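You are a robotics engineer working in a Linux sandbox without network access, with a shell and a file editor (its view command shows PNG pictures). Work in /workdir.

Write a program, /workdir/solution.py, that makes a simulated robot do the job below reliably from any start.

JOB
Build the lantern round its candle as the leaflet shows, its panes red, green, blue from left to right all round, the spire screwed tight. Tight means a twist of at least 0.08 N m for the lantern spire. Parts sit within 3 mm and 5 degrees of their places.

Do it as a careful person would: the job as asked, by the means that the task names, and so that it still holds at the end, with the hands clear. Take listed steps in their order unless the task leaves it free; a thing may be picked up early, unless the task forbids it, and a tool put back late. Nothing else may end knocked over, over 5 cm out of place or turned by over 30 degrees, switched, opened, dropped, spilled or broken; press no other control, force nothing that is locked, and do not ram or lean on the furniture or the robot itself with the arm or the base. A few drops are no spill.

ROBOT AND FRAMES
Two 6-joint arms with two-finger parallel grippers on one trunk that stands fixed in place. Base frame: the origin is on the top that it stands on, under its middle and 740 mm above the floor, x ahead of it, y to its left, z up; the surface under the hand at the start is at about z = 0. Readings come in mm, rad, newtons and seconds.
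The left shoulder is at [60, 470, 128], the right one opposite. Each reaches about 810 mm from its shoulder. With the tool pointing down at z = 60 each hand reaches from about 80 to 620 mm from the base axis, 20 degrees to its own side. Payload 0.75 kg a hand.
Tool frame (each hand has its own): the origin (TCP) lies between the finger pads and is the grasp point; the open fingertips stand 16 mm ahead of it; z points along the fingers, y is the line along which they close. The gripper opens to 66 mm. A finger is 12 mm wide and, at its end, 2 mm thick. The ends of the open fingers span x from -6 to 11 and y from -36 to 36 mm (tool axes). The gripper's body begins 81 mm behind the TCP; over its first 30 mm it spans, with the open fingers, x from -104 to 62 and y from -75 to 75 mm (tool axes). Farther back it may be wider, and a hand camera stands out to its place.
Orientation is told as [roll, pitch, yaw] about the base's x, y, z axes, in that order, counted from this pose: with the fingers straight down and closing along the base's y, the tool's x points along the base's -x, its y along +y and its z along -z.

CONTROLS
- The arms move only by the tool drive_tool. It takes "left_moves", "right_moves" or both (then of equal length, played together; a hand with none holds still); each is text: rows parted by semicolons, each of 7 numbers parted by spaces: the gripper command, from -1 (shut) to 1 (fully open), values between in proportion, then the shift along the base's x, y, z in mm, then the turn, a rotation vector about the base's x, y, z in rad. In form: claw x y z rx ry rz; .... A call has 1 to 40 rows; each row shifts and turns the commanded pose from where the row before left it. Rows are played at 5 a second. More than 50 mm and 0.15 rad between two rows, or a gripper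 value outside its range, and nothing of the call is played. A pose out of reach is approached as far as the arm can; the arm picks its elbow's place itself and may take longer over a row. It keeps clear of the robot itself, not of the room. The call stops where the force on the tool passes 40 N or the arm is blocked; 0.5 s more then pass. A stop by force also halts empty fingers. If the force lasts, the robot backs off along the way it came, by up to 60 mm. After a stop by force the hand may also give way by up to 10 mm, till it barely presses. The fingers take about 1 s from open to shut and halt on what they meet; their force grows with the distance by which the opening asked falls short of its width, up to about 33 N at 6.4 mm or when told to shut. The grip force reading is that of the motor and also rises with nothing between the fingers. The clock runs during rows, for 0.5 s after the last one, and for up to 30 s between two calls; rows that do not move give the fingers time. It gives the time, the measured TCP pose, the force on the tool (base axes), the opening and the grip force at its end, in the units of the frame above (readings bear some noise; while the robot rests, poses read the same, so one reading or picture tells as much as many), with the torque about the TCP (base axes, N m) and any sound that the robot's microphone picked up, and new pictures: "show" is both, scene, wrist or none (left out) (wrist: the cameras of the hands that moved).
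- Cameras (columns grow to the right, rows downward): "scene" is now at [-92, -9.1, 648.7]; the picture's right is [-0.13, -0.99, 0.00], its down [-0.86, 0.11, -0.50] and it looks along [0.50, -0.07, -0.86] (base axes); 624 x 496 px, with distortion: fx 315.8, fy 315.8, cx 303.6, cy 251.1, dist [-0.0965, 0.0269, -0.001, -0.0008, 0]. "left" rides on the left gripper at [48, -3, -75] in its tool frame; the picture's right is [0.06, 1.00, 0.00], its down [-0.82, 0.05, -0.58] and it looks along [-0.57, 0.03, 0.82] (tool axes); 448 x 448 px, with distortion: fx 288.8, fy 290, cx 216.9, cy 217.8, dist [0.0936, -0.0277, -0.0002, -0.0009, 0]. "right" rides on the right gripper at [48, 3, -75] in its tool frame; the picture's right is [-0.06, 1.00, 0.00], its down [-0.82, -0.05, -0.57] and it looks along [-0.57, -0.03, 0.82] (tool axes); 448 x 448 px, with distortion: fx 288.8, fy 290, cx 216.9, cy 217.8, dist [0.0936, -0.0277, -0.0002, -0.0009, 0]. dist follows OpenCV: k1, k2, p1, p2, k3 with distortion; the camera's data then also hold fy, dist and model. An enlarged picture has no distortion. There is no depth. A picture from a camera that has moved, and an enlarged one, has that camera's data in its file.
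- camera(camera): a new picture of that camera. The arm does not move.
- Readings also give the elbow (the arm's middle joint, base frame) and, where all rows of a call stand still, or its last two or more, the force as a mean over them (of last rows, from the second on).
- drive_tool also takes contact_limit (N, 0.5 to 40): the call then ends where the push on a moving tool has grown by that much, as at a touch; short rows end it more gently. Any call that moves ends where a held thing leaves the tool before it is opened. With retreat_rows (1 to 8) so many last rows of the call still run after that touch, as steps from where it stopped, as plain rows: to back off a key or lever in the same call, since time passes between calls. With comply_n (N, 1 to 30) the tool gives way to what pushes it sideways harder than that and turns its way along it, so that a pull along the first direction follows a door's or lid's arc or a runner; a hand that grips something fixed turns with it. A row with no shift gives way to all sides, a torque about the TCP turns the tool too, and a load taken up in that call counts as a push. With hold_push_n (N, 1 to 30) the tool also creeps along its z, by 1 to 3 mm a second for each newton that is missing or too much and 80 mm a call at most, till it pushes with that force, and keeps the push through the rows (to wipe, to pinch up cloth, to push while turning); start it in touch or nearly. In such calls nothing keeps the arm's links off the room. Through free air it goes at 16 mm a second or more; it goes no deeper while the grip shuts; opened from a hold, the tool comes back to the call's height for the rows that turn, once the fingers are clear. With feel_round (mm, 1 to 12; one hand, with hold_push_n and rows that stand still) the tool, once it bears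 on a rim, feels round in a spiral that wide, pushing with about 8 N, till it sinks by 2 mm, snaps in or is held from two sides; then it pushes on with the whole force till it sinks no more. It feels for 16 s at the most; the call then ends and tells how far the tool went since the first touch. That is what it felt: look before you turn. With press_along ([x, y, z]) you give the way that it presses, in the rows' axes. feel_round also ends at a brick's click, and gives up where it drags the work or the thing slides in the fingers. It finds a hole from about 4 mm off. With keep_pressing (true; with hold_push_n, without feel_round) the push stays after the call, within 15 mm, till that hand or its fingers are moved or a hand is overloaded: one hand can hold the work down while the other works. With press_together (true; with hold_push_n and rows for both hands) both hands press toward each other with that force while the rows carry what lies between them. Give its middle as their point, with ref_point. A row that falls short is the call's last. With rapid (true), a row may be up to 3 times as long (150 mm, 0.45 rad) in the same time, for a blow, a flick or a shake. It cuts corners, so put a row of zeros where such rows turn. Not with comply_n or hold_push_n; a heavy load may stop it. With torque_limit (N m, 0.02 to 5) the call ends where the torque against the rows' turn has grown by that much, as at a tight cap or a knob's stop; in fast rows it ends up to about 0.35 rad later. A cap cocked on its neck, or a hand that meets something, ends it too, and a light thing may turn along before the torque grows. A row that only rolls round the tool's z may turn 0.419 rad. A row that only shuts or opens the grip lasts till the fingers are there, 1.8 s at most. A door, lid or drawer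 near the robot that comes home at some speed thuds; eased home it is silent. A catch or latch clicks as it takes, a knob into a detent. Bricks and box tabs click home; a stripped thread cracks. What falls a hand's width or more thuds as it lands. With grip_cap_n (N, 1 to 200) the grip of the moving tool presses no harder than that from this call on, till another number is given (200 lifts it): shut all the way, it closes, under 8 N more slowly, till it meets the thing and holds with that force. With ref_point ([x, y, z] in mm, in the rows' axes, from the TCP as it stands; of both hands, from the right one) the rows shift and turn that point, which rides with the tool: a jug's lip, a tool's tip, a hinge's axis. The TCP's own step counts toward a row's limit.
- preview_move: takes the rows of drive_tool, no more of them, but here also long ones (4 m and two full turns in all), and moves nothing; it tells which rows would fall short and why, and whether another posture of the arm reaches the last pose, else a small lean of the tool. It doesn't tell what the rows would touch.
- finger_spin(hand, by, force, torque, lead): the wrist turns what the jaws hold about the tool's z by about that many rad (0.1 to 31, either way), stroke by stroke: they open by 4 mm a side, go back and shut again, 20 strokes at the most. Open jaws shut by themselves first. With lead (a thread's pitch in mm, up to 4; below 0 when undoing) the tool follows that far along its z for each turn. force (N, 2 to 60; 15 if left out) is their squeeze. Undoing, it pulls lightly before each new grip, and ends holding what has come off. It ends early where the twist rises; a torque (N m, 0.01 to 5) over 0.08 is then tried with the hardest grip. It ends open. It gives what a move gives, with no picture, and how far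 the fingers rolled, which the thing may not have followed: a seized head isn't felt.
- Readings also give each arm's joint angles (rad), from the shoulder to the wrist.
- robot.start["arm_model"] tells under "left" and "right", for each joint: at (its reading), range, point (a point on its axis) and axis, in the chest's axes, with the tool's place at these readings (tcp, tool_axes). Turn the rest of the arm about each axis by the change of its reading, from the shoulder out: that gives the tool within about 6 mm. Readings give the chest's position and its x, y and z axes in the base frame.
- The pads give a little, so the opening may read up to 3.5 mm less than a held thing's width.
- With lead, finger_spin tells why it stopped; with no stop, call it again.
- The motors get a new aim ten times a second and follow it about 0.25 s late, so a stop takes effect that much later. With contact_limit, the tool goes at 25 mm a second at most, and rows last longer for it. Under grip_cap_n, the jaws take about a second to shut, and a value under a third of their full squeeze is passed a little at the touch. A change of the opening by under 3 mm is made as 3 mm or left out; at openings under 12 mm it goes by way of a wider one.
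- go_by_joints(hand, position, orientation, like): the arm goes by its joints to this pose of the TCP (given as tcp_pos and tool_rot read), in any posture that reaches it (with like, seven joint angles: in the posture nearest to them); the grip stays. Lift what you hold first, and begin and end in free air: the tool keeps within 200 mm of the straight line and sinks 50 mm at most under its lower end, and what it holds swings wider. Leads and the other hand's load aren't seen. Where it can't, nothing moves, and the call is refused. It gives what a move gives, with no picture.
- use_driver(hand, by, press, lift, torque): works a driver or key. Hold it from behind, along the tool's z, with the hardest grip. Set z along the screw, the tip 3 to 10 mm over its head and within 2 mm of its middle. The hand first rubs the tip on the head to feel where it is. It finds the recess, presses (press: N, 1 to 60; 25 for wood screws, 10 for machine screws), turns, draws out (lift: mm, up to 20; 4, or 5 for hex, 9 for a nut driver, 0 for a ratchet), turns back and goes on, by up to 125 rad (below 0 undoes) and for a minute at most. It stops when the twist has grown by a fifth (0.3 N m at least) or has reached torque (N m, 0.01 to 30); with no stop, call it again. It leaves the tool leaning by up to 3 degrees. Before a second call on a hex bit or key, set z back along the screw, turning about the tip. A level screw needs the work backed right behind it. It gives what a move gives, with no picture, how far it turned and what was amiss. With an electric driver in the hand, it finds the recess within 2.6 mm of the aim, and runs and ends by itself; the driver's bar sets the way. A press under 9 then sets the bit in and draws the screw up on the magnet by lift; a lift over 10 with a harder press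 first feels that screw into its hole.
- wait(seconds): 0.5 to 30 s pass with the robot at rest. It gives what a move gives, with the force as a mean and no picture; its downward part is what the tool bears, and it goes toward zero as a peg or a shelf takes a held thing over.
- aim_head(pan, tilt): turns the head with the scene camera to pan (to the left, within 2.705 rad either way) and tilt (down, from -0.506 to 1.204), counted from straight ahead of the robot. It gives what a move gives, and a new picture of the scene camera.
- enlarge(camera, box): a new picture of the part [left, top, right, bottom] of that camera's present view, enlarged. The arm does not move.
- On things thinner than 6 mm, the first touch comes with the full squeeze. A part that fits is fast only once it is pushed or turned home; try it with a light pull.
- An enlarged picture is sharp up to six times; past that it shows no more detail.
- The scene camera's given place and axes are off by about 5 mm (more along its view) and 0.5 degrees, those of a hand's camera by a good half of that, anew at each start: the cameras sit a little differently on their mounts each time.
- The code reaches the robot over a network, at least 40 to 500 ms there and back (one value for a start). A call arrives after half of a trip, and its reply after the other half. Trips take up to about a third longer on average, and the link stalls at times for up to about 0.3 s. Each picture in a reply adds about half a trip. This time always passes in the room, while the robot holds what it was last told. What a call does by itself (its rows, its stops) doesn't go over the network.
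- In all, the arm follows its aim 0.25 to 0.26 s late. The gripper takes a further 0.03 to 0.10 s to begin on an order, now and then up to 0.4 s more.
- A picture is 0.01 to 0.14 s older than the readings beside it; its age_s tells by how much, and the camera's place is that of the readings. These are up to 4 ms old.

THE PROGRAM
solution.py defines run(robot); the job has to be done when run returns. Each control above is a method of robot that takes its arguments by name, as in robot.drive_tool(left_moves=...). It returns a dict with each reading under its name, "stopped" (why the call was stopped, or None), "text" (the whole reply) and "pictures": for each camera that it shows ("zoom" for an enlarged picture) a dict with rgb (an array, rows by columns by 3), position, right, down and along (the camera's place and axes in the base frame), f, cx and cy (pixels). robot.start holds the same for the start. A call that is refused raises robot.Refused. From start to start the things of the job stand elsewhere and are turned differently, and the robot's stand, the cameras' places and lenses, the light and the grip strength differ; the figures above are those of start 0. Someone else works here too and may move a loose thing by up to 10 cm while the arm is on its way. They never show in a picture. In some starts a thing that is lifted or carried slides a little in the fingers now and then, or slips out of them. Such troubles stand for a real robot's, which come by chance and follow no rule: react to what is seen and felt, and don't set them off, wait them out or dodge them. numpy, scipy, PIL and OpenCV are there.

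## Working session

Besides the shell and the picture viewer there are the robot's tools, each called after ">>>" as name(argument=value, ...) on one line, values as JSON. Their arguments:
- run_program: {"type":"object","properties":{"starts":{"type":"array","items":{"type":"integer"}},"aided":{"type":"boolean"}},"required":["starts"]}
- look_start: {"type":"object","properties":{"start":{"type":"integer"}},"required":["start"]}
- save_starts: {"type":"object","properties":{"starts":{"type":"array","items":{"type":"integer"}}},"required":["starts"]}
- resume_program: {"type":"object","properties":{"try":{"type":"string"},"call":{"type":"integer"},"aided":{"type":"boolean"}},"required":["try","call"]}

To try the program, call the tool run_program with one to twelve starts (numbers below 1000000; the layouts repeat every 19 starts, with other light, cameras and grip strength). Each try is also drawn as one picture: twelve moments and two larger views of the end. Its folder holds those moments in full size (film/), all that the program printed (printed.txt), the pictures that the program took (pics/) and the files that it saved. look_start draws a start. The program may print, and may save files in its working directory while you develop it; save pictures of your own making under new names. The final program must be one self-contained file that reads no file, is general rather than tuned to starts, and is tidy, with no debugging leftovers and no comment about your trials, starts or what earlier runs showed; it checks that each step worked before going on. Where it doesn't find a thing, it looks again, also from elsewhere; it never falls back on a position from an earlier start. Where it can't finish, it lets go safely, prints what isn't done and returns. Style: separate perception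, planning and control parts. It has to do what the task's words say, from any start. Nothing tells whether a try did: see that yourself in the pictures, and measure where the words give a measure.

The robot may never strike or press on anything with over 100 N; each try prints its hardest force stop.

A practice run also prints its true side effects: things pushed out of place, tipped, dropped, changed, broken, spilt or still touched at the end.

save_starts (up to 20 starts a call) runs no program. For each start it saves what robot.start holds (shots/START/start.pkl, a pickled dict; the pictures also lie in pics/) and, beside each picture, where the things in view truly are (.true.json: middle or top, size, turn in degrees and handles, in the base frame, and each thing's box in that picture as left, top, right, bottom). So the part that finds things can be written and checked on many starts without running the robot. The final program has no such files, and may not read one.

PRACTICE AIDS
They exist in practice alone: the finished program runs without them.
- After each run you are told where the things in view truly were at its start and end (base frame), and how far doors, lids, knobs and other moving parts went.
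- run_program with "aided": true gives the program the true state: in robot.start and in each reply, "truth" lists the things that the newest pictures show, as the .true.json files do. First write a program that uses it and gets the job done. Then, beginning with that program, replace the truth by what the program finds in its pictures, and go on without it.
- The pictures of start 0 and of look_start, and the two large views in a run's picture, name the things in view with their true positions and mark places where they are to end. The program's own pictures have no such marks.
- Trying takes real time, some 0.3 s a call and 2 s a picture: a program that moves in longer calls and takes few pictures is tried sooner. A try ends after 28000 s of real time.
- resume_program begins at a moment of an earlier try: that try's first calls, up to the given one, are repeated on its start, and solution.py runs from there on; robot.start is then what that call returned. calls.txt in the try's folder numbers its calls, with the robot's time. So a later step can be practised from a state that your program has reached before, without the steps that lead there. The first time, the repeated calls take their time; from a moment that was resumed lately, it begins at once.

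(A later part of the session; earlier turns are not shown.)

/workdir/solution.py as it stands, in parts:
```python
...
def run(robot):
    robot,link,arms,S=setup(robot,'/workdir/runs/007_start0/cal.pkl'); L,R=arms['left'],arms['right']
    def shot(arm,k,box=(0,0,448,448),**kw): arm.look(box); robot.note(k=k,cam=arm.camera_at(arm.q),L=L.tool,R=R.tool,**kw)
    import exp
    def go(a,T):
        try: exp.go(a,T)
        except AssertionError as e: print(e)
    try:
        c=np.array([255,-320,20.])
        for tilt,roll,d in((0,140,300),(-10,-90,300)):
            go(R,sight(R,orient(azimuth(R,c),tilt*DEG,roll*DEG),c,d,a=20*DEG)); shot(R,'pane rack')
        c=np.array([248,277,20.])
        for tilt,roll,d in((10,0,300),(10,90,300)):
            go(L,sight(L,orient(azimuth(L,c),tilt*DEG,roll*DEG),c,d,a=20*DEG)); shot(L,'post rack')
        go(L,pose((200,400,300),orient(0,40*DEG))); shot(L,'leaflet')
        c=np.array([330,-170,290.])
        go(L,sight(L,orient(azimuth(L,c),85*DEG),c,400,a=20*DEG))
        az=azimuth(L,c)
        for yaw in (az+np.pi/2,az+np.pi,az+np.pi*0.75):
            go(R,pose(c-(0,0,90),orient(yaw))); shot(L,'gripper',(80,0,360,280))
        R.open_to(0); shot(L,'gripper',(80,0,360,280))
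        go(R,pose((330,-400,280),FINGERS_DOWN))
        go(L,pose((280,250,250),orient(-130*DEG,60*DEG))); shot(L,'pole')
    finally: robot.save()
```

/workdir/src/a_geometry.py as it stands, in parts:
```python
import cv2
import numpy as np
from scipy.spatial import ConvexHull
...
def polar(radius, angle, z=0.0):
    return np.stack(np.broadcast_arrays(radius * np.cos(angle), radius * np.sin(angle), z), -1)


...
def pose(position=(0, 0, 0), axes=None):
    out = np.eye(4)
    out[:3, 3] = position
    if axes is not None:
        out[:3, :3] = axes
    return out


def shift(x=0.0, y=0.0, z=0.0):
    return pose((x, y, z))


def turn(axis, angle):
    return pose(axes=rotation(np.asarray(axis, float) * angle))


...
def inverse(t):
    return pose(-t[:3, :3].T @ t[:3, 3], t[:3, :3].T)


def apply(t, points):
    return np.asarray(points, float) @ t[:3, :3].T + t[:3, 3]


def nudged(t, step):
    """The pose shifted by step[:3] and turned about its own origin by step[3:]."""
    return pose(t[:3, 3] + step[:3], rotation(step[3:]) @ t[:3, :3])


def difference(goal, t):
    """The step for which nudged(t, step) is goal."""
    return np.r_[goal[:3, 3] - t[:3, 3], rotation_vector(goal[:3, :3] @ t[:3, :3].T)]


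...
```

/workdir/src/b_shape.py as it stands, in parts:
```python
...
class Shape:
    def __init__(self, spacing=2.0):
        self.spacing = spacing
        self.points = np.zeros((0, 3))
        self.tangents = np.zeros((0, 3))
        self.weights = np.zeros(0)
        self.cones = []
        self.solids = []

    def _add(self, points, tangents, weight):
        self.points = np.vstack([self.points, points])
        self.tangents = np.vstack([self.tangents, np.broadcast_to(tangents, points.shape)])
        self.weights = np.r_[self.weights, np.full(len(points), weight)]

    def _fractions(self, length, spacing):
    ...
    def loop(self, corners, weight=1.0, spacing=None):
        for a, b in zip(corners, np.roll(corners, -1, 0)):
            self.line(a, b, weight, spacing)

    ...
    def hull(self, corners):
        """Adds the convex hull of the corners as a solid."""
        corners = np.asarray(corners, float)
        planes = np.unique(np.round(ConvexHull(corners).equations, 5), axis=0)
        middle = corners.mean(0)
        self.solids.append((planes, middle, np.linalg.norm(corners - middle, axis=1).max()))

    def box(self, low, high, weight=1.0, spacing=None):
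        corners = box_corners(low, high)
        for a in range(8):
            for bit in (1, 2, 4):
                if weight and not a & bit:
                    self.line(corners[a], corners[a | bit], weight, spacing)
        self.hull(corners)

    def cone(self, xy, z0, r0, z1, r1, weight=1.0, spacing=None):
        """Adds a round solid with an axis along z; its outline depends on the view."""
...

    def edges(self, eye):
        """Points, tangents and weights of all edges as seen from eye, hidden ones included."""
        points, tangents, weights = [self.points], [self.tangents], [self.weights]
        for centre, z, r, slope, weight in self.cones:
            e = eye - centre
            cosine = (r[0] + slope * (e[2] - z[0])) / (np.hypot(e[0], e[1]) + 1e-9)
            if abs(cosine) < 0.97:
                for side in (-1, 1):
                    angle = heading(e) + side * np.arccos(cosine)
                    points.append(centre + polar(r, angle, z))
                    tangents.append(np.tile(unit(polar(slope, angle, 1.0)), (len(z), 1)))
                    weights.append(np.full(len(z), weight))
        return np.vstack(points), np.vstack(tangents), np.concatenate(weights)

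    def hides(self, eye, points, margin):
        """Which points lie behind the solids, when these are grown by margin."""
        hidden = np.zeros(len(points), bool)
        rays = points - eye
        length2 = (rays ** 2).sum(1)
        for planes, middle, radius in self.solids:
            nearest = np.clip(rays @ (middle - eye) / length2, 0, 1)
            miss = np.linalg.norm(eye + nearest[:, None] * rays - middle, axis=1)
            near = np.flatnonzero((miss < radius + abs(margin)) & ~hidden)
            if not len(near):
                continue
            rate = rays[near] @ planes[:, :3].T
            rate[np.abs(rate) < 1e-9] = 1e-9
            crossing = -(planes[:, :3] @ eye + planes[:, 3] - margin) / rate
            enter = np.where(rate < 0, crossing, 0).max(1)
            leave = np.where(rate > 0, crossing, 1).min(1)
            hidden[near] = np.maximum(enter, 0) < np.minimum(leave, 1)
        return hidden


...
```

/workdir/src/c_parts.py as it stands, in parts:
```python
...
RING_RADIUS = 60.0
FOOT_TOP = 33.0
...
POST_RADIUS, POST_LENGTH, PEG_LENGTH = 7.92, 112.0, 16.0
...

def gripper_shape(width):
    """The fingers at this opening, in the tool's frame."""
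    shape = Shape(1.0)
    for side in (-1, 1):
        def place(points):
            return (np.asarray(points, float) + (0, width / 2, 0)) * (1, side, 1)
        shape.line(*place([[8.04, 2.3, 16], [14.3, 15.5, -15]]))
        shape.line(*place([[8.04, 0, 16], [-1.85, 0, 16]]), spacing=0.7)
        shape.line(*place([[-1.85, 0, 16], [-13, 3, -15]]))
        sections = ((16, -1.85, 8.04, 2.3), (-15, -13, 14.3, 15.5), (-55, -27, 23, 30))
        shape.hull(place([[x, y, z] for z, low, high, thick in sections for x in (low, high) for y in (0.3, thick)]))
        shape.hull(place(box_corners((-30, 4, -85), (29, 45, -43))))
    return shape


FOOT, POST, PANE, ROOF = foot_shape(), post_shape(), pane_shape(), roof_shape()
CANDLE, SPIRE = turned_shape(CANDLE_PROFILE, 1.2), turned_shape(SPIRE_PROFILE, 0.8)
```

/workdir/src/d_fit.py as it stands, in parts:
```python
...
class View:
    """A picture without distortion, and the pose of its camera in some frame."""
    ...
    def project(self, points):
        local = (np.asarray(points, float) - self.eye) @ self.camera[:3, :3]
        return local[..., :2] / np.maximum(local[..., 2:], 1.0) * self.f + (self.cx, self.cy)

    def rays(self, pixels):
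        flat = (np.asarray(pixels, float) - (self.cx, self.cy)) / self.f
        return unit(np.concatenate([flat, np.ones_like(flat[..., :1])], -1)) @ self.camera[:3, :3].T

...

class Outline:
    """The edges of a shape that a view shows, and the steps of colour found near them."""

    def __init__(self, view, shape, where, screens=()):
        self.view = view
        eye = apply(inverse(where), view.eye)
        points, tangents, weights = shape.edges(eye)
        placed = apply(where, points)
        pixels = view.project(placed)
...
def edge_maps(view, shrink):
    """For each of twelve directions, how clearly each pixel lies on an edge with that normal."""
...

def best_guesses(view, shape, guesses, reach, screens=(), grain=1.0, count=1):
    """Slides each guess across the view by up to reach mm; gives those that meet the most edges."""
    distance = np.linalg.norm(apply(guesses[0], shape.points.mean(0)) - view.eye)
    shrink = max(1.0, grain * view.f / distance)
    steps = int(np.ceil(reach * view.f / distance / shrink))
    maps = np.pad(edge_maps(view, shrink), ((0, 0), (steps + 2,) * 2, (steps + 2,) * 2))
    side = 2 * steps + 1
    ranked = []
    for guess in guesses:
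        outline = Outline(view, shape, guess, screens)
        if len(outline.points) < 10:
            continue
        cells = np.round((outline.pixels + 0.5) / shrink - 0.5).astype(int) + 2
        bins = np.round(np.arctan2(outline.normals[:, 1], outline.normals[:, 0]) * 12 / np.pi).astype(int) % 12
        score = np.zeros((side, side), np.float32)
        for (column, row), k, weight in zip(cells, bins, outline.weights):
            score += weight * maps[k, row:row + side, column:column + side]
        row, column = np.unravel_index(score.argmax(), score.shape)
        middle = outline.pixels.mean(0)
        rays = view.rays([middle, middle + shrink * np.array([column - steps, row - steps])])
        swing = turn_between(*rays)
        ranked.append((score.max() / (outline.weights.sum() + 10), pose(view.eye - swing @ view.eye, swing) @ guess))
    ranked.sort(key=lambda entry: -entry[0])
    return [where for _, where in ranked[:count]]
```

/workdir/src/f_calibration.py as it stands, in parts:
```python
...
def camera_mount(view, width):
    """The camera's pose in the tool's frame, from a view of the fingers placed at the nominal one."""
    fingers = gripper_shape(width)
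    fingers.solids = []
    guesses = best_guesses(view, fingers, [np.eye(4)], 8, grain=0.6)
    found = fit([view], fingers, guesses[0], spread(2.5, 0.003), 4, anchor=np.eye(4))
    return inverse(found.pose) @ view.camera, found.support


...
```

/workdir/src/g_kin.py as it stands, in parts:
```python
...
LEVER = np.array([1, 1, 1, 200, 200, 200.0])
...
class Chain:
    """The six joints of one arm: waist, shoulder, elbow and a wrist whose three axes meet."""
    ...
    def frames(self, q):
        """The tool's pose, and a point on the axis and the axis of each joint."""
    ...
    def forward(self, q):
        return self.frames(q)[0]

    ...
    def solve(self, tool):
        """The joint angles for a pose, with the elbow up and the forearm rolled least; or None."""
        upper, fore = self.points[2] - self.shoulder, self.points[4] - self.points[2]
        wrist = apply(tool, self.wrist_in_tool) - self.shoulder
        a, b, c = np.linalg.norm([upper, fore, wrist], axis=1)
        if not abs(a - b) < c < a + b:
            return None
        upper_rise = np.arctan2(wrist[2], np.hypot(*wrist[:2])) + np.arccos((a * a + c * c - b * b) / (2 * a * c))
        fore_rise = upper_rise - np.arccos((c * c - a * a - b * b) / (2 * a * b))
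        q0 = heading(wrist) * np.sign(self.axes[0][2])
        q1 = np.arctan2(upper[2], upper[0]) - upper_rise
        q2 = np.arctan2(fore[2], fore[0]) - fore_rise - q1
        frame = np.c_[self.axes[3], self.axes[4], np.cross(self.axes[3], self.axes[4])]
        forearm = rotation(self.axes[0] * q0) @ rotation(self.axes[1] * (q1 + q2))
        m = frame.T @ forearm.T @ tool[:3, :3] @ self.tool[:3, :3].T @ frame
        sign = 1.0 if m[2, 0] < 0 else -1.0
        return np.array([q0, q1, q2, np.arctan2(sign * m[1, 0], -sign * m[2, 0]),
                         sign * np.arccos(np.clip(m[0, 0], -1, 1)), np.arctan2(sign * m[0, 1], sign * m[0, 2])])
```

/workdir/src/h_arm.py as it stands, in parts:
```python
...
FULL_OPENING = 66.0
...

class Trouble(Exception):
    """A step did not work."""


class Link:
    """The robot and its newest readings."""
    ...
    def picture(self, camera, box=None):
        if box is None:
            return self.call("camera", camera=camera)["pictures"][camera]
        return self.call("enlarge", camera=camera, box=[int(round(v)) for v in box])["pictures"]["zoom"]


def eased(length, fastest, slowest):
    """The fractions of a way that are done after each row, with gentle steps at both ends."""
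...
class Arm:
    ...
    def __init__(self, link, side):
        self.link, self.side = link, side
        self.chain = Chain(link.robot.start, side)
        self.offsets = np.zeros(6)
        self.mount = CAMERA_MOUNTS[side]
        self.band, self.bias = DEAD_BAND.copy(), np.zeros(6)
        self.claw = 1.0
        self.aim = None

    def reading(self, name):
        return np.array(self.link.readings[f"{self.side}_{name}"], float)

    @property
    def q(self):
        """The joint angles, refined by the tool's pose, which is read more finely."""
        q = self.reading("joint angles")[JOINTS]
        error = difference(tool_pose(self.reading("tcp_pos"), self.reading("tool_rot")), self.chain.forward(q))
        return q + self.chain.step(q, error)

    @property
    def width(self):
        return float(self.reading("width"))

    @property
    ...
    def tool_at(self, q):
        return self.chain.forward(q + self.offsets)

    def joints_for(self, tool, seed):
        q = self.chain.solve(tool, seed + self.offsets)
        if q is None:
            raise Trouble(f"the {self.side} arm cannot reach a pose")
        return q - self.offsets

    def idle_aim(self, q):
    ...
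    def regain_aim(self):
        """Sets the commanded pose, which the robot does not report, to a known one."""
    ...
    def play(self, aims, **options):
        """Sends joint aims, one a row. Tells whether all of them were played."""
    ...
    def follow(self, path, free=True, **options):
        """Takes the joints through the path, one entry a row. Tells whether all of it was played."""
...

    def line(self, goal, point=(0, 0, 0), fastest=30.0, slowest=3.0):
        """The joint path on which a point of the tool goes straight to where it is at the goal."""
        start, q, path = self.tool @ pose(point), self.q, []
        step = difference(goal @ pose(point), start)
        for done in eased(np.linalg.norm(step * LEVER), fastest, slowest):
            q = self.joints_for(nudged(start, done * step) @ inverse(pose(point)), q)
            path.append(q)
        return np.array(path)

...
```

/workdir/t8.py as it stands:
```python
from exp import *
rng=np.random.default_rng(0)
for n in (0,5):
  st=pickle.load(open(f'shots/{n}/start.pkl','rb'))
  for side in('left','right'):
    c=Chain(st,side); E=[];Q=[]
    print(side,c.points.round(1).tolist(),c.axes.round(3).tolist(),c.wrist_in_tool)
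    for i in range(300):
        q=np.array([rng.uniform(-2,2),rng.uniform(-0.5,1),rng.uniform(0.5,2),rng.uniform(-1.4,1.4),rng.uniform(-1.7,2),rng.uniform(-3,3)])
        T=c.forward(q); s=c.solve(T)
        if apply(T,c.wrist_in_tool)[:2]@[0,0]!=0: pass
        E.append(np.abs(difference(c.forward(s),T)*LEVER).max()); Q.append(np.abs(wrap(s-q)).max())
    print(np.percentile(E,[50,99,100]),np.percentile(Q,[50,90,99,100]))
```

View /workdir/view/a.png

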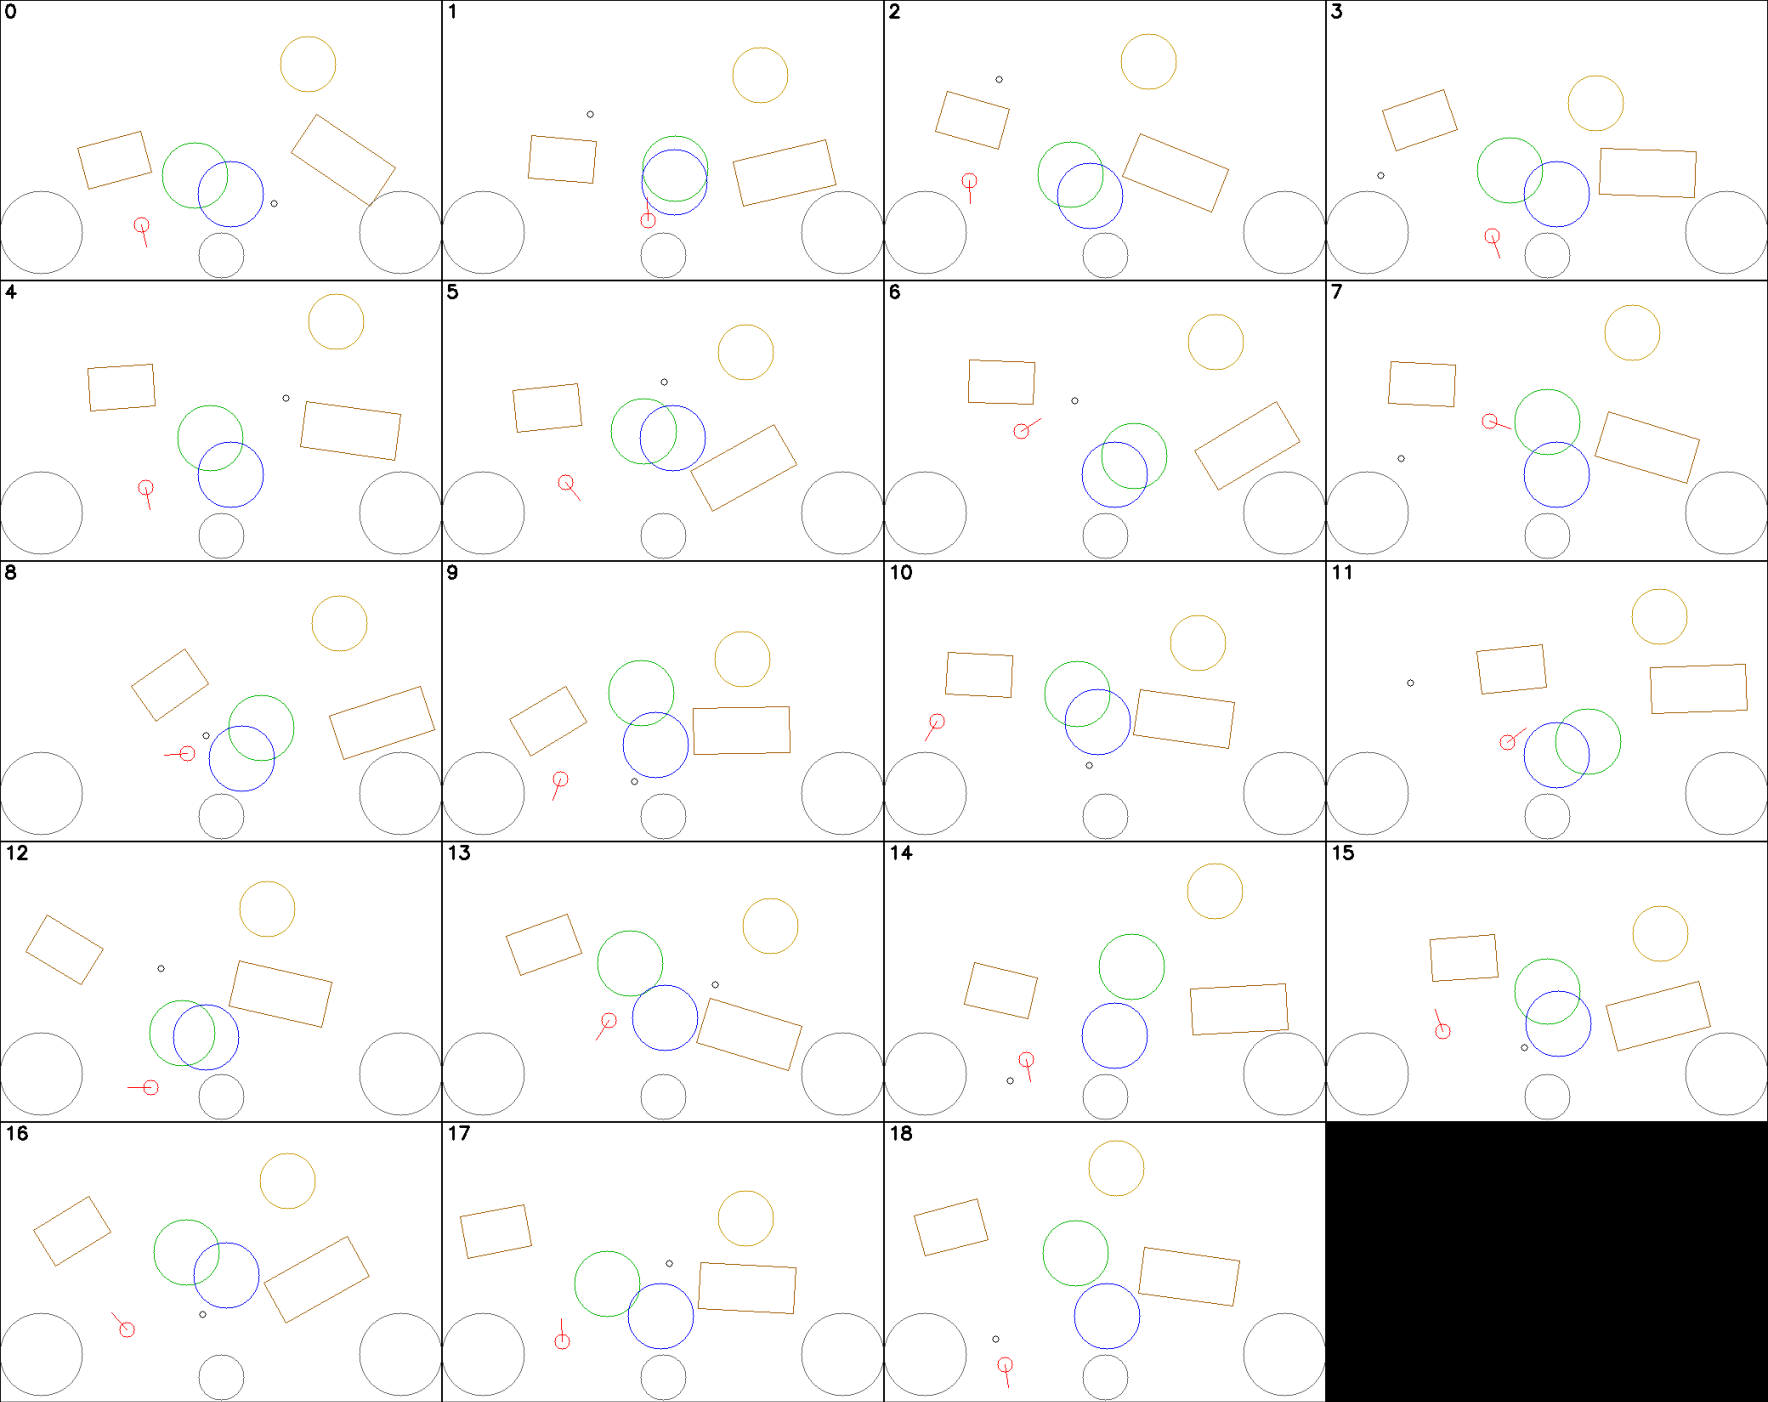

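```bash
cd /workdir
python3 - <<'E'
import re
p='/workdir/src/b_shape.py'; s=open(p).read()
s=s.replace('''        self.solids = []

    def _add(self, points, tangents, weight):
        self.points = np.vstack([self.points, points])
        self.tangents = np.vstack([self.tangents, np.broadcast_to(tangents, points.shape)])
        self.weights = np.r_[self.weights, np.full(len(points), weight)]
''','''        self.solids = []

    def _add(self, points, tangents, weights):
        self.points = np.vstack([self.points, points])
        self.tangents = np.vstack([self.tangents, np.broadcast_to(tangents, points.shape)])
        self.weights = np.r_[self.weights, np.broadcast_to(weights, len(points))]
''')
s=s.replace('''        self.solids.append((planes, middle, np.linalg.norm(corners - middle, axis=1).max()))
''','''        self.solids.append((planes, middle, np.linalg.norm(corners - middle, axis=1).max(), corners))
''')
s=s.replace('for planes, middle, radius in self.solids:','for planes, middle, radius, _ in self.solids:')
s=s.replace('''    def edges(self, eye):''','''    def include(self, other, where, weight=1.0):
        """Adds another shape that stands upright at the given pose."""
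        self._add(apply(where, other.points), other.tangents @ where[:3, :3].T, weight * other.weights)
        for centre, z, r, slope, cone_weight in other.cones:
            self.cones.append((apply(where, centre) * (1, 1, 0), z + where[2, 3], r, slope, weight * cone_weight))
        for planes, middle, radius, corners in other.solids:
            self.solids.append((planes @ inverse(where), apply(where, middle), radius, apply(where, corners)))

    @cached_property
    def corners(self):
        return np.vstack([solid[3] for solid in self.solids])

    @cached_property
    def bounds(self):
        return np.array([self.corners.min(0), self.corners.max(0)])

    @cached_property
    def skin(self):
        """Points spread over the surface of the solids."""
        pitch = np.clip(np.ptp(self.bounds, axis=0).max() / 22, 5, 20)
        points = []
        for _, _, _, corners in self.solids:
            for triangle in corners[ConvexHull(corners).simplices]:
                n = 1 + int(np.linalg.norm(triangle - np.roll(triangle, 1, 0), axis=1).max() / pitch)
                shares = np.array([(a, b, n - a - b) for a in range(n + 1) for b in range(n + 1 - a)]) / n
                points.append(shares @ triangle)
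        points = np.vstack(points)
        points = points[np.argsort(-np.linalg.norm(points - self.bounds.mean(0), axis=1))]
        return points[np.unique(np.floor(points / pitch), axis=0, return_index=True)[1]]

    def edges(self, eye):''')
open(p,'w').write(s)
p='/workdir/src/a_geometry.py'; s=open(p).read()
s=s.replace('import cv2\n','from functools import cached_property\n\nimport cv2\n',1)
open(p,'w').write(s)
p='/workdir/src/g_kin.py'; s=open(p).read()
i=s.index('        sign = 1.0 if m[2, 0]')
s=s[:i]+'''        side = -np.sign(self.axes[3][2]) * np.sign(self.axes[3][2])
        return np.array([q0, q1, q2, np.arctan2(m[1, 0], -m[2, 0]),
                         np.arccos(np.clip(m[0, 0], -1, 1)), np.arctan2(m[0, 1], m[0, 2])])
'''
s=s.replace("        side = -np.sign(self.axes[3][2]) * np.sign(self.axes[3][2])\n","")
s=s.replace("with the elbow up and the forearm rolled least; or None","with the elbow up and the wrist bent forward; or None")
open(p,'w').write(s)
E
sed -i 's/rng.uniform(-1.4,1.4),rng.uniform(-1.7,2)/rng.uniform(-2.9,2.9),rng.uniform(0.2,2)/' t8.py; python3 t8.py | cut -c1-150; cat m_more.py | head -70; cat m_rack.py | head -30
```

```text
left [[60.1, 470.0, 80.0], [60.1, 470.0, 128.0], [119.6, 470.0, 428.1], [119.6, 470.0, 628.1], [119.6, 470.0, 728.1], [119.5, 470.0, 832.9]] [[0.0, 0.
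[0.06 0.1  0.12] [0.   0.   0.   3.14]
right [[60.1, -470.0, 80.0], [60.1, -470.0, 128.0], [119.7, -470.0, 428.0], [119.6, -470.0, 628.0], [119.6, -470.0, 728.0], [119.6, -470.0, 832.8]] [[
[0.09 0.17 0.18] [0.   0.   0.   3.14]
left [[59.8, 470.2, 79.9], [59.8, 470.2, 127.9], [119.4, 470.3, 428.0], [119.5, 470.2, 627.9], [119.5, 470.3, 727.9], [119.4, 470.3, 832.6]] [[0.0, 0.
[0.13 0.26 0.27] [0.   0.   0.01 3.14]
right [[60.2, -469.8, 79.9], [60.2, -469.8, 127.9], [119.7, -469.8, 428.0], [119.7, -469.8, 627.9], [119.7, -469.7, 728.0], [119.8, -469.8, 832.7]] [[
[0.11 0.27 0.28] [0.   0.   0.03 3.14]
from dev import *
from c_parts import *
calls,notes=load(15)
V=[View(picture(calls[n['call']][2]['files'][0]),n['cam']) for n in notes]
c14,n14=load(14); V14=[View(picture(c14[n['call']][2]['files'][0]),n['cam']) for n in n14]
ims=[]
def ortho(v,T,ax,lo,hi,s=2):
    a,b=np.meshgrid(np.arange(lo[0],hi[0],1/s),np.arange(lo[1],hi[1],1/s))
    P=np.zeros(a.shape+(3,)); P[...,ax]=a; P[...,2]=-b
    u=v.project(apply(T,P)).astype(np.float32)
    im=cv2.remap(np.clip((v.rgb[...,::-1]/255)**0.6*255,0,255).astype(np.uint8),u[...,0],u[...,1],cv2.INTER_LINEAR)
    for x in range(lo[0],hi[0],20): cv2.line(im,((x-lo[0])*s,0),((x-lo[0])*s,im.shape[0]),(0,0,255) if x==0 else (0,200,200),1); cv2.putText(im,str(x),((x-lo[0])*s+1,10),0,0.3,(0,0,255))
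    for z in range(lo[1],hi[1],20): cv2.line(im,(0,(z-lo[1])*s),(im.shape[1],(z-lo[1])*s),(0,0,255) if z==0 else (0,200,200),1); cv2.putText(im,str(-z),(0,(z-lo[1])*s-2),0,0.3,(0,0,255))
    return im
ims=[ortho(V[5],notes[5]['R'],0,(-140,-40),(140,260)),ortho(V[6],notes[6]['R'],1,(-140,-40),(140,260))]
def qrack(a=125,b=60,h=10,ra=120,rw=12,rh=28,gap=2.2):
    s=Shape(3); s.box((-a,-b,0),(a,b,h),spacing=None)
    for y in(-35,35):
        s.box((-ra,y+gap,h),(ra,y+rw,rh));s.box((-ra,y-rw,h),(ra,y-gap,rh))
        for x in(-82,0,82): s.box((x-26,y-1.5,10),(x+26,y+1.5,104))
    return s
Q=upright([247.7,-320.3,0],np.radians(-124))
g=[[[v],Q,Q] for v in (V[0],V[1],*V14)]
for x in g: x[1]=fit(x[0],qrack(),Q,spread(3,0.01),5).pose
P=shape_fit(qrack,defaults(qrack),g,['a','b','ra','rw','h','gap'],tols=(5,4,4,3,3,2,2,1,1,.7,.7),prior=spread([2,2,1],[3e-3,3e-3,.02])); print([difference(x[1],Q) for x in g])
im2=[overlay(x[0][0],[(qrack(**P),x[1])],1.3) for x in g[:2]]
def prack(a=55,b=85,h=26):
    s=Shape(3); s.box((-a,-b,0),(a,b,h))
    for x in(-30,30):
        for y in(-60,0,60): s.cone((x,y),h,8,122,8); s.arc((x,y,122),8,spacing=1.5)
    return s
Q=upright([248,277,0],np.radians(15)); g=[[[v],Q,Q] for v in V[2:4]]
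P=shape_fit(prack,defaults(prack),g,['a','b','h'],tols=(5,4,4,3,3,2,2,1,1,.7,.7),prior=spread([2,2,1],[3e-3,3e-3,.02])); print([difference(x[1],Q) for x in g])
im2+=[overlay(g[0][0][0],[(prack(**P),g[0][1])],1.3)]
cv2.imwrite('view/a.png',mos(ims+im2[2:]+im2[:2],3))
# leaflet corners
print('leaflet bottom',V[2].at_height(np.array([[1046-896,298],[1254-896,163]],float),0),V[4].at_height(np.array([[191,457-448],[206,556-448]],float),0),V14[0].at_height(np.array([[282,257],[229,290]],float),0))
def tri(obs):
    A=sum(np.eye(3)-np.outer(r,r) for e,r in obs); return np.linalg.solve(A,sum((np.eye(3)-np.outer(r,r))@e for e,r in obs))
print('top',tri([(V[4].eye,V[4].rays([191.,699-448])),(V14[0].eye,V14[0].rays([405.,425]))]))
r=V14[0].rays([249.,432]); print([V14[0].eye+r*(z-V14[0].eye[2])/r[2] for z in(200,230,260)]); r=V[4].rays([191.,251]); print([V[4].eye+r*(z-V[4].eye[2])/r[2] for z in(200,230,260)])
v=V[9]
for u in ((599,918),(666,930),(606,985),(647,990),(612,992),(635,994),(548,1255)):
    r=v.rays(np.array(u,float)-(448,896)); print(u,v.eye+r*(0-v.eye[1])/r[1])
from dev import *
from c_parts import *
d='runs/002_start16/pics/'
vs={k:View(picture(d+f'{k:03d}_zoom.png')) for k in (8,9,10,11,12,13,1)}
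FOOT=foot_shape(); F=upright([325,91,0],np.radians(-33))
f=fit([vs[8]],FOOT,best_guesses(vs[8],FOOT,[F],20)[0],spread(100,1),3); print(difference(f.pose,F)*[1,1,1,57,57,57],f.support)
for v in vs.values(): v.place(F@inverse(f.pose)@v.camera)
def prack(a=45,b=85,h=26,top=122):
    s=Shape(3)
    for z in(0,h): s.loop(np.array([[a,b,z],[-a,b,z],[-a,-b,z],[a,-b,z]]))
    for x in(-a,a):
        for y in(-b,b): s.line((x,y,0),(x,y,h))
    s.hull(box_corners((-a,-b,0),(a,b,h)))
    for x in(-30,30):
        for y in(-60,0,60): s.cone((x,y),h,8,top,8); s.arc((x,y,top),8,spacing=1.5); s.arc((x,y,h),8,spacing=1.5)
    return s
g=[[[vs[9]],upright([381,389,0],np.radians(32))]]; g[0].append(g[0][1])
P=shape_fit(prack,defaults(prack),g,['a','b','h'],tols=(8,8,6,6,4,4,3,2,2,1,1,.5,.5),prior=spread([3,3,.01],[1e-4,1e-4,.02])); print(g[0][1][:3,3])
ims=[overlay(vs[9],[(prack(**P),g[0][1])],1)]
def boxed(s,lo,hi):
    for z in(lo[2],hi[2]): s.loop(np.array([[lo[0],lo[1],z],[hi[0],lo[1],z],[hi[0],hi[1],z],[lo[0],hi[1],z]]))
    for x in(lo[0],hi[0]):
        for y in(lo[1],hi[1]): s.line((x,y,lo[2]),(x,y,hi[2]))
    s.hull(box_corners(lo,hi))
def qrack(a=125,b=60,h=10,ra=120,rw=12,rh=28,gap=2,row=35,pitch=82):
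    s=Shape(3); boxed(s,(-a,-b,0),(a,b,h))
    for y in(-row,row):
        boxed(s,(-ra,y+gap,h),(ra,y+rw,rh));boxed(s,(-ra,y-rw,h),(ra,y-gap,rh))
        for x in(-pitch,0,pitch): boxed(s,(x-26,y-1.5,10),(x+26,y+1.5,104))
    return s
```

```bash
cd /workdir && python3 - <<'E'
p='/workdir/src/c_parts.py'; s=open(p).read()
s=s.replace('''def gripper_shape(width):''','''POST_PLACES = [shift(x, y, 10) for x in (-30, 30) for y in (-60, 0, 60)]
PANE_PLACES = [shift(x, y, 10) for x in (-82, 0, 82) for y in (-35, 35)]


def post_rack_shape():
    shape = Shape(3.0)
    shape.box((-55, -85, 0), (55, 85, 26))
    return shape


def pane_rack_shape():
    shape = Shape(3.0)
    shape.box((-125.5, -60, 0), (125.5, 60, 10))
    for y in (-47, -32.9, 23, 37.1):
        shape.box((-118, y, 10), (118, y + 9.9, 28), weight=0.5)
    return shape


def leaflet_shape():
    """A tent; origin in the middle of the printed face's lower edge, x to the back."""
    shape = Shape(6.0)
    face = np.array([[0, -210, 0], [0, 210, 0], [94, 210, 282], [94, -210, 282]])
    shape.loop(face)
    shape.hull(np.vstack([face, [[188, -210, 0], [188, 210, 0]]]))
    return shape


def stand_shape():
    """The robot's fixed parts: the head's pole and the arms' bases."""
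    shape = Shape()
    for xy, radius, top in (((0, 0), 62, 45), ((0, 0), 45, 105), ((60, 470), 110, 20), ((60, -470), 110, 20),
                            ((60, 470), 75, 130), ((60, -470), 75, 130)):
        shape.cone(xy, 0, radius, top, radius, weight=0)
    ring = polar(24, np.arange(8) * np.pi / 4)
    shape.hull(np.vstack([ring + (-10, 0, 105), ring + (-180, 0, 584)]))
    shape.box((-200, -70, 590), (-70, 70, 700), weight=0)
    return shape


def gripper_shape(width):''')
s+='''POST_RACK, PANE_RACK, LEAFLET, STAND = post_rack_shape(), pane_rack_shape(), leaflet_shape(), stand_shape()

SOCKETS = [turn(EZ, k * SIXTH) @ shift(RING_RADIUS, 0, FOOT_TOP - PEG_LENGTH) for k in range(6)]
SLOTS = [turn(EZ, (k + 0.5) * SIXTH) @ shift(RING_RADIUS * np.cos(SIXTH / 2), 0, FOOT_TOP) @ turn(EZ, np.pi / 2)
         for k in range(6)]
POST_TOP = FOOT_TOP - PEG_LENGTH + POST_LENGTH
CUP, ROOF_SEAT = shift(z=16), shift(z=POST_TOP - 8)
'''
open(p,'w').write(s)

p='/workdir/src/d_fit.py'; s=open(p).read()
i=s.index('def best_guesses')
s=s[:i]+'''def best_guesses(view, shape, guesses, reach, screens=(), grain=1.0, count=1, normal=EZ):
    """Slides each guess by up to reach mm in a plane; gives those that meet the most edges."""
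    distance = np.linalg.norm(apply(guesses[0], shape.points.mean(0)) - view.eye)
    shrink = max(1.0, grain * view.f / distance)
    steps = int(np.ceil(reach * view.f / distance / shrink))
    maps = np.pad(edge_maps(view, shrink), ((0, 0), (steps + 2,) * 2, (steps + 2,) * 2))
    side = 2 * steps + 1
    ranked = []
    for guess in guesses:
        outline = Outline(view, shape, guess, screens)
        if len(outline.points) < 10:
            continue
        cells = np.round((outline.pixels + 0.5) / shrink - 0.5).astype(int) + 2
        bins = np.round(np.arctan2(outline.normals[:, 1], outline.normals[:, 0]) * 12 / np.pi).astype(int) % 12
        score = np.zeros((side, side), np.float32)
        for (column, row), k, weight in zip(cells, bins, outline.weights):
            score += weight * maps[k, row:row + side, column:column + side]
        row, column = np.unravel_index(score.argmax(), score.shape)
        middle = apply(guess, outline.points.mean(0)) - view.eye
        ray = view.rays(view.project(view.eye + middle) + shrink * np.array([column - steps, row - steps]))
        slid = pose(ray * (middle @ normal) / (ray @ normal) - middle) @ guess
        ranked.append((score.max() / (outline.weights.sum() + 10), slid))
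    ranked.sort(key=lambda entry: -entry[0])
    return [where for _, where in ranked[:count]] or guesses[:1]
'''
open(p,'w').write(s)
E
mv src/f_calibration.py src/i_calibration.py
sed -i 's/guesses = best_guesses(view, fingers, \[np.eye(4)\], 8, grain=0.6)/guesses = best_guesses(view, fingers, [np.eye(4)], 8, grain=0.6, normal=view.camera[:3, 2])/' src/i_calibration.py
cat > src/e_world.py <<'E'
from c_parts import *
from d_fit import *
# =============================================================================
# Perception: what is known about the things on the table
# =============================================================================

PANE_COLOURS = ("red", "green", "blue")


class Trouble(Exception):
    """A step did not work."""


class Thing:
    """Its pose is kept relative to what carries it: a rack, the foot, a hand or nothing."""

    def __init__(self, name, shape, symmetry, colour):
        self.name, self.shape, self.symmetry, self.colour = name, shape, symmetry, colour
        self.holder, self.local = None, None

    @property
    def pose(self):
        return self.local if self.holder is None else self.holder.pose @ self.local

    @property
    def middle(self):
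        return apply(self.pose, self.shape.bounds.mean(0))

    def put(self, where, holder=None):
        self.holder, self.local = holder, where if holder is None else inverse(holder.pose) @ where

    def likes(self, where):
        """The poses in which the thing looks the same as in the given one."""
        return [where @ turn(EZ, angle) for angle in np.arange(self.symmetry) * 2 * np.pi / self.symmetry]


class World:
    ROUND = 12

    def __init__(self):
        self.foot = Thing("foot", FOOT, 6, "brass")
        self.candle = Thing("candle", CANDLE, self.ROUND, "white")
        self.posts = [Thing("post", POST, 3, "brass") for _ in range(6)]
        self.panes = [Thing("pane", PANE, 2, colour) for colour in 2 * PANE_COLOURS]
        self.roof = Thing("roof", ROOF, 6, "brass")
        self.spire = Thing("spire", SPIRE, self.ROUND, "brass")
        self.post_rack = Thing("post rack", POST_RACK, 2, "wood")
        self.pane_rack = Thing("pane rack", PANE_RACK, 2, "wood")
        self.leaflet = Thing("leaflet", LEAFLET, 1, "white")
        self.things = [self.foot, self.candle, *self.posts, *self.panes, self.roof, self.spire,
                       self.post_rack, self.pane_rack, self.leaflet]

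    def known(self, without=()):
        return [thing for thing in self.things if thing.local is not None and thing not in without]

    def load_of(self, holder):
        return [thing for thing in self.known() if thing.holder is holder]

    def assembly(self, base):
        """The shape of a thing together with all that stands in it."""
        load = self.load_of(base)
        if not load:
            return base.shape
        shape = Shape()
        shape.include(base.shape, np.eye(4))
        for thing in load:
            shape.include(thing.shape, thing.local, 0.3)
        return shape

    def screens(self, thing):
        """What may hide the thing and its load."""
        return [(other.shape, other.pose, 0.0 if other is thing.holder else 1.0)
                for other in self.known([thing, *self.load_of(thing)])]
E
python3 - <<'E'
p='/workdir/src/h_arm.py'; s=open(p).read()
s=s.replace('''from c_parts import *
from d_fit import *
''','from e_world import *\n')
s=s.replace('''class Trouble(Exception):
    """A step did not work."""


''','')
s=s.replace('''        self.chain = Chain(link.robot.start, side)
''','''        self.chain = Chain(link.readings, side)
        self.lens = link.readings["pictures"][side]
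''')
s=s.replace('''    @property
    def tool(self):
        return self.tool_at(self.q)
''','''    @property
    def pose(self):
        return self.tool_at(self.q)
''')
s=s.replace('''    def joints_for(self, tool, seed):
        q = self.chain.solve(tool, seed + self.offsets)
        if q is None:
            raise Trouble(f"the {self.side} arm cannot reach a pose")
        return q - self.offsets
''','''    def joints_for(self, tool):
        q = self.chain.solve(tool)
        if q is None:
            raise Trouble(f"the {self.side} arm cannot reach a pose")
        q += self.chain.step(q, difference(tool, self.chain.forward(q)))
        return q - self.offsets
''')
i=s.index('    def line(self')
s=s[:i]+'''    def line(self, goal, point=(0, 0, 0), fastest=30.0, slowest=3.0, start=None):
        """The joint path on which a point of the tool goes straight to where it is at the goal."""
        start = (self.pose if start is None else start) @ pose(point)
        step = difference(goal @ pose(point), start)
        path = np.array([self.joints_for(nudged(start, done * step) @ inverse(pose(point)))
                         for done in eased(np.linalg.norm(step * LEVER), fastest, slowest)])
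        return np.unwrap(np.vstack([self.q, path]), axis=0)[1:]

    def arrive(self, path):
        """Follows a path through free air and checks that the arm got to its end."""
        if not self.follow(path) or np.abs(self.q - path[-1]).max() > 0.06:
            raise Trouble(f"the {self.side} arm was held up ({self.link.readings['stopped']})")

    def move(self, goal, **pace):
        self.arrive(self.line(goal, **pace))

    def travel(self, q, goal):
        """How far the tool goes on the straight way in joint space, with turns counted as shifts."""
        samples = [self.chain.forward(q + s * (goal - q)) for s in np.linspace(0, 1, 7)]
        steps = np.array([difference(b, a) for a, b in zip(samples, samples[1:])])
        return 6 * max(np.linalg.norm(steps[:, :3], axis=1).max(), 310 * np.linalg.norm(steps[:, 3:], axis=1).max())

    def swing(self, corners):
        """Goes straight in joint space to each of the given postures in turn."""
        legs = zip([self.q, *corners], corners)
        self.arrive(np.vstack([a + eased(self.travel(a, b), 43.0, 6.0 if b is corners[-1] else 15.0)[:, None] * (b - a)
                               for a, b in legs]))

    def open_to(self, width, **options):
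        self.claw = 2 * min(width, FULL_OPENING) / FULL_OPENING - 1
        if self.aim is None:
            self.regain_aim()
        self.play([self.aim], **options)

    def look(self, points=None, border=0.0):
        """A picture from the hand's camera, enlarged round the given points and a border in mm."""
        camera = self.pose @ self.mount
        return View(self.link.picture(self.side, frame(self.lens, camera, points, border)), camera)

    def fingers(self, margin=1.0):
        return gripper_shape(self.width), self.pose, margin
'''
open(p,'w').write(s)
p='/workdir/src/d_fit.py'; s=open(p).read()
s=s.replace('''class Outline:''','''def frame(lens, camera, points, border):
    """The part of a camera's picture that holds the points and a border in mm; all of it without points."""
    size = np.array(lens["rgb"].shape[1::-1])
    if points is None:
        return (0, 0, *size)
    local = apply(inverse(camera), points)
    depth = np.maximum(local[:, 2:], 20.0)
    flat = np.clip(local[:, :2] / depth, -1.2, 1.2)
    pixels = flat * (1 + lens["dist"][0] * (flat ** 2).sum(1, keepdims=True)) * lens["f"] + (lens["cx"], lens["cy"])
    pad = border * lens["f"] / depth
    low, high = np.clip((pixels - pad).min(0), 0, size), np.clip((pixels + pad).max(0), 0, size)
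    side = np.minimum(np.maximum(high - low, max(size.min() / 6, 0.6 * (high - low).max())), size)
    low = np.clip((low + high - side) / 2, 0, size - side)
    return (*low, *(low + side))


class Outline:''')
open(p,'w').write(s)
E
cat > src/j_planner.py <<'E'
from h_arm import *
# =============================================================================
# Planning: postures, clearance and routes
# =============================================================================

LONGEST_STRETCH, EASY_STRETCH = 594.0, 520.0
TRAVEL_GAP = 25.0
PALM_BOXES = [((-35, -76, -110), (30, 76, -70)), ((30, -12, -97), (62, 12, -68)),
              ((-120, -30, -145), (-30, 30, -90)), ((-40, -40, -235), (40, 40, -110))]
FINGER_SECTIONS = [(6, 16, -5, 10, 6.5), (-5, 6, -9.5, 12.5, 11), (-15, -5, -13, 14.5, 15.5),
                   (-28, -15, -17.5, 17, 20), (-42, -28, -22.5, 20.5, 25.5), (-70, -42, -30, 29, 30)]
LINK_RADIUS = 45.0
LIFTS = [(0, 0), (-0.1, 0), (-0.22, 0), (-0.4, 0.1), (-0.7, 0.4)]


def hand_boxes(width):
    """The gripper at this opening, as low and high corners of boxes in the tool's frame."""
    fingers = [((x0, y, z0), (x1, y + thick, z1)) for z0, z1, x0, x1, thick in FINGER_SECTIONS
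               for y in (width / 2, -width / 2 - thick)]
    return np.array(PALM_BOXES + fingers, float)


def box_gap(points, radii, boxes):
    """The least distance between balls and boxes that lie along the axes."""
    beyond = np.abs(points[:, None] - boxes.mean(1)) - np.ptp(boxes, axis=1) / 2
    distance = np.linalg.norm(np.maximum(beyond, 0), axis=2) + np.minimum(beyond.max(2), 0)
    return (distance - radii[:, None]).min(initial=1000.0)


class Planner:
    """Plans for one arm among the things as they are known now."""

    def __init__(self, world, arm, other, ignore=()):
        self.arm, self.load = arm, world.load_of(arm)
        self.postures = {}
        skins = [STAND.skin] + [apply(t.pose, t.shape.skin) for t in world.known([*ignore, *self.load])]
        hand = Shape()
        for low, high in hand_boxes(other.width):
            hand.box(low, high, weight=0)
        skins.append(apply(other.pose, hand.skin))
        joints = other.chain.frames(other.q + other.offsets)[1]
        links = np.vstack([np.linspace(joints[a], joints[b], 10) for a, b in ((1, 2), (2, 4))])
        self.points = np.vstack(skins + [links])
        self.radii = np.r_[np.zeros(len(self.points) - len(links)), np.full(len(links), LINK_RADIUS)]
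        self.foreign = np.linalg.norm(self.points[:, :2] - arm.chain.shoulder[:2], axis=1) > 112

    def posture(self, tool):
        """The strain of reaching a pose (infinite if it cannot be done) and the joint angles."""
        key = tool.tobytes()
        if key not in self.postures:
            chain = self.arm.chain
            stretch, q = chain.stretch(tool), chain.solve(tool)
            strain = np.inf
            if q is not None and stretch <= LONGEST_STRETCH:
                q = q - self.arm.offsets
                room = np.minimum(q - chain.limits[:, 0], chain.limits[:, 1] - q)
                if room.min() > 0.08 and q[4] > 0.35:
                    strain = ((max(0.0, stretch - EASY_STRETCH) / 45) ** 3 + 0.5 * q[3] ** 2
                              + 25 * (np.maximum(0.35 - room, 0) ** 2).sum() + 4 * max(0.0, 0.9 - q[4]) ** 2)
            self.postures[key] = strain, q
        return self.postures[key]

    def gap(self, q, width, load=()):
        """The least distance of arm, hand and load from all else; the fingertips may come near the table."""
        tool, joints, _ = self.arm.chain.frames(q + self.arm.offsets)
        boxes = hand_boxes(width)
        near = np.linalg.norm(self.points - apply(tool, (0, 0, -70)), axis=1) < 250
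        points, radii = apply(inverse(tool), self.points[near]), self.radii[near]
        lowest = tool[2, 3] + np.minimum(*(boxes * tool[2, :3]).transpose(1, 0, 2)).sum(1)
        gaps = [box_gap(points, radii, boxes), lowest[:len(PALM_BOXES)].min(), 2 * lowest.min() + 8]
        for thing in load:
            gaps.append(box_gap(apply(inverse(thing.local), points), radii, thing.shape.bounds[None]))
            gaps.append(apply(tool @ thing.local, thing.shape.corners)[:, 2].min())
        for a, b in ((1, 2), (2, 4)):
            offsets, link = self.points[self.foreign] - joints[a], joints[b] - joints[a]
            along = np.clip(offsets @ link / (link @ link), 0, 1)
            distance = np.linalg.norm(offsets - along[:, None] * link, axis=1)
            gaps.append((distance - self.radii[self.foreign]).min() - LINK_RADIUS)
        return min(gaps)

    def choose(self, options, width, least_gap=3.0, load=()):
        """Of options (cost, tool poses, result), the result of the cheapest that is reachable and clear.

        Also gives its cost, which is infinite if there is none.
        """
        ranked, now = [], self.arm.q
        for cost, tools, result in options:
            strains, postures = zip(*(self.posture(tool) for tool in tools))
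            if max(strains) < np.inf:
                ranked.append((cost + 2 * np.mean(strains) + 0.12 * np.abs(postures[0] - now).sum(), postures, result))
        best, gaps = (None, np.inf), {}
        for cost, postures, result in sorted(ranked, key=lambda entry: entry[0]):
            if cost >= best[1]:
                break
            for q in postures:
                if id(q) not in gaps:
                    gaps[id(q)] = self.gap(q, width, load)
                if gaps[id(q)] < least_gap:
                    break
            else:
                cost += 0.03 * max(0.0, least_gap + 9 - min(gaps[id(q)] for q in postures)) ** 2
                best = min(best, (result, cost), key=lambda entry: entry[1])
        return best

    def route(self, goal):
        """The corners of a clear way in joint space; the arm rises at both ends as far as need be."""
        arm, start = self.arm, self.arm.q
        ends = [(arm.tool_at(q)[:3, 3], self.gap(q, arm.width, self.load)) for q in (start, goal)]

        def shortfall(a, b):
            worst = 0.0
            for q in np.linspace(a, b, 3 + int(arm.travel(a, b) / 22)):
                place = arm.tool_at(q)[:3, 3]
                wanted = min(TRAVEL_GAP, *(min(gap, 14.0) - 2 + 0.12 * np.linalg.norm(place - end) for end, gap in ends))
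                worst = max(worst, wanted - self.gap(q, arm.width, self.load))
            return worst

        def raised(q, lift):
            limits = arm.chain.limits
            return np.clip(q + (0, *lift, 0, 0, 0), limits[:, 0] + 0.05, limits[:, 1] - 0.05) if any(lift) else q

        pairs = sorted(((a, b) for a in LIFTS for b in LIFTS), key=lambda pair: -pair[0][0] - pair[1][0])
        legs, best = {}, (np.inf, None)
        for a, b in pairs:
            corners = [start, raised(start, a), raised(goal, b), goal]
            worst = 0.0
            for key, k in ((("up", a), 0), (("down", b), 2), ((a, b), 1)):
                if key not in legs and worst < best[0]:
                    legs[key] = shortfall(corners[k], corners[k + 1])
                worst = max(worst, legs.get(key, 0.0))
            if worst < best[0]:
                best = worst, [q for before, q in zip(corners, corners[1:]) if q is not before]
            if worst == 0:
                break
        if best[0] > 12:
            raise Trouble(f"the {arm.side} arm has no clear way")
        return best[1]
E
```

```text
(no output)
```

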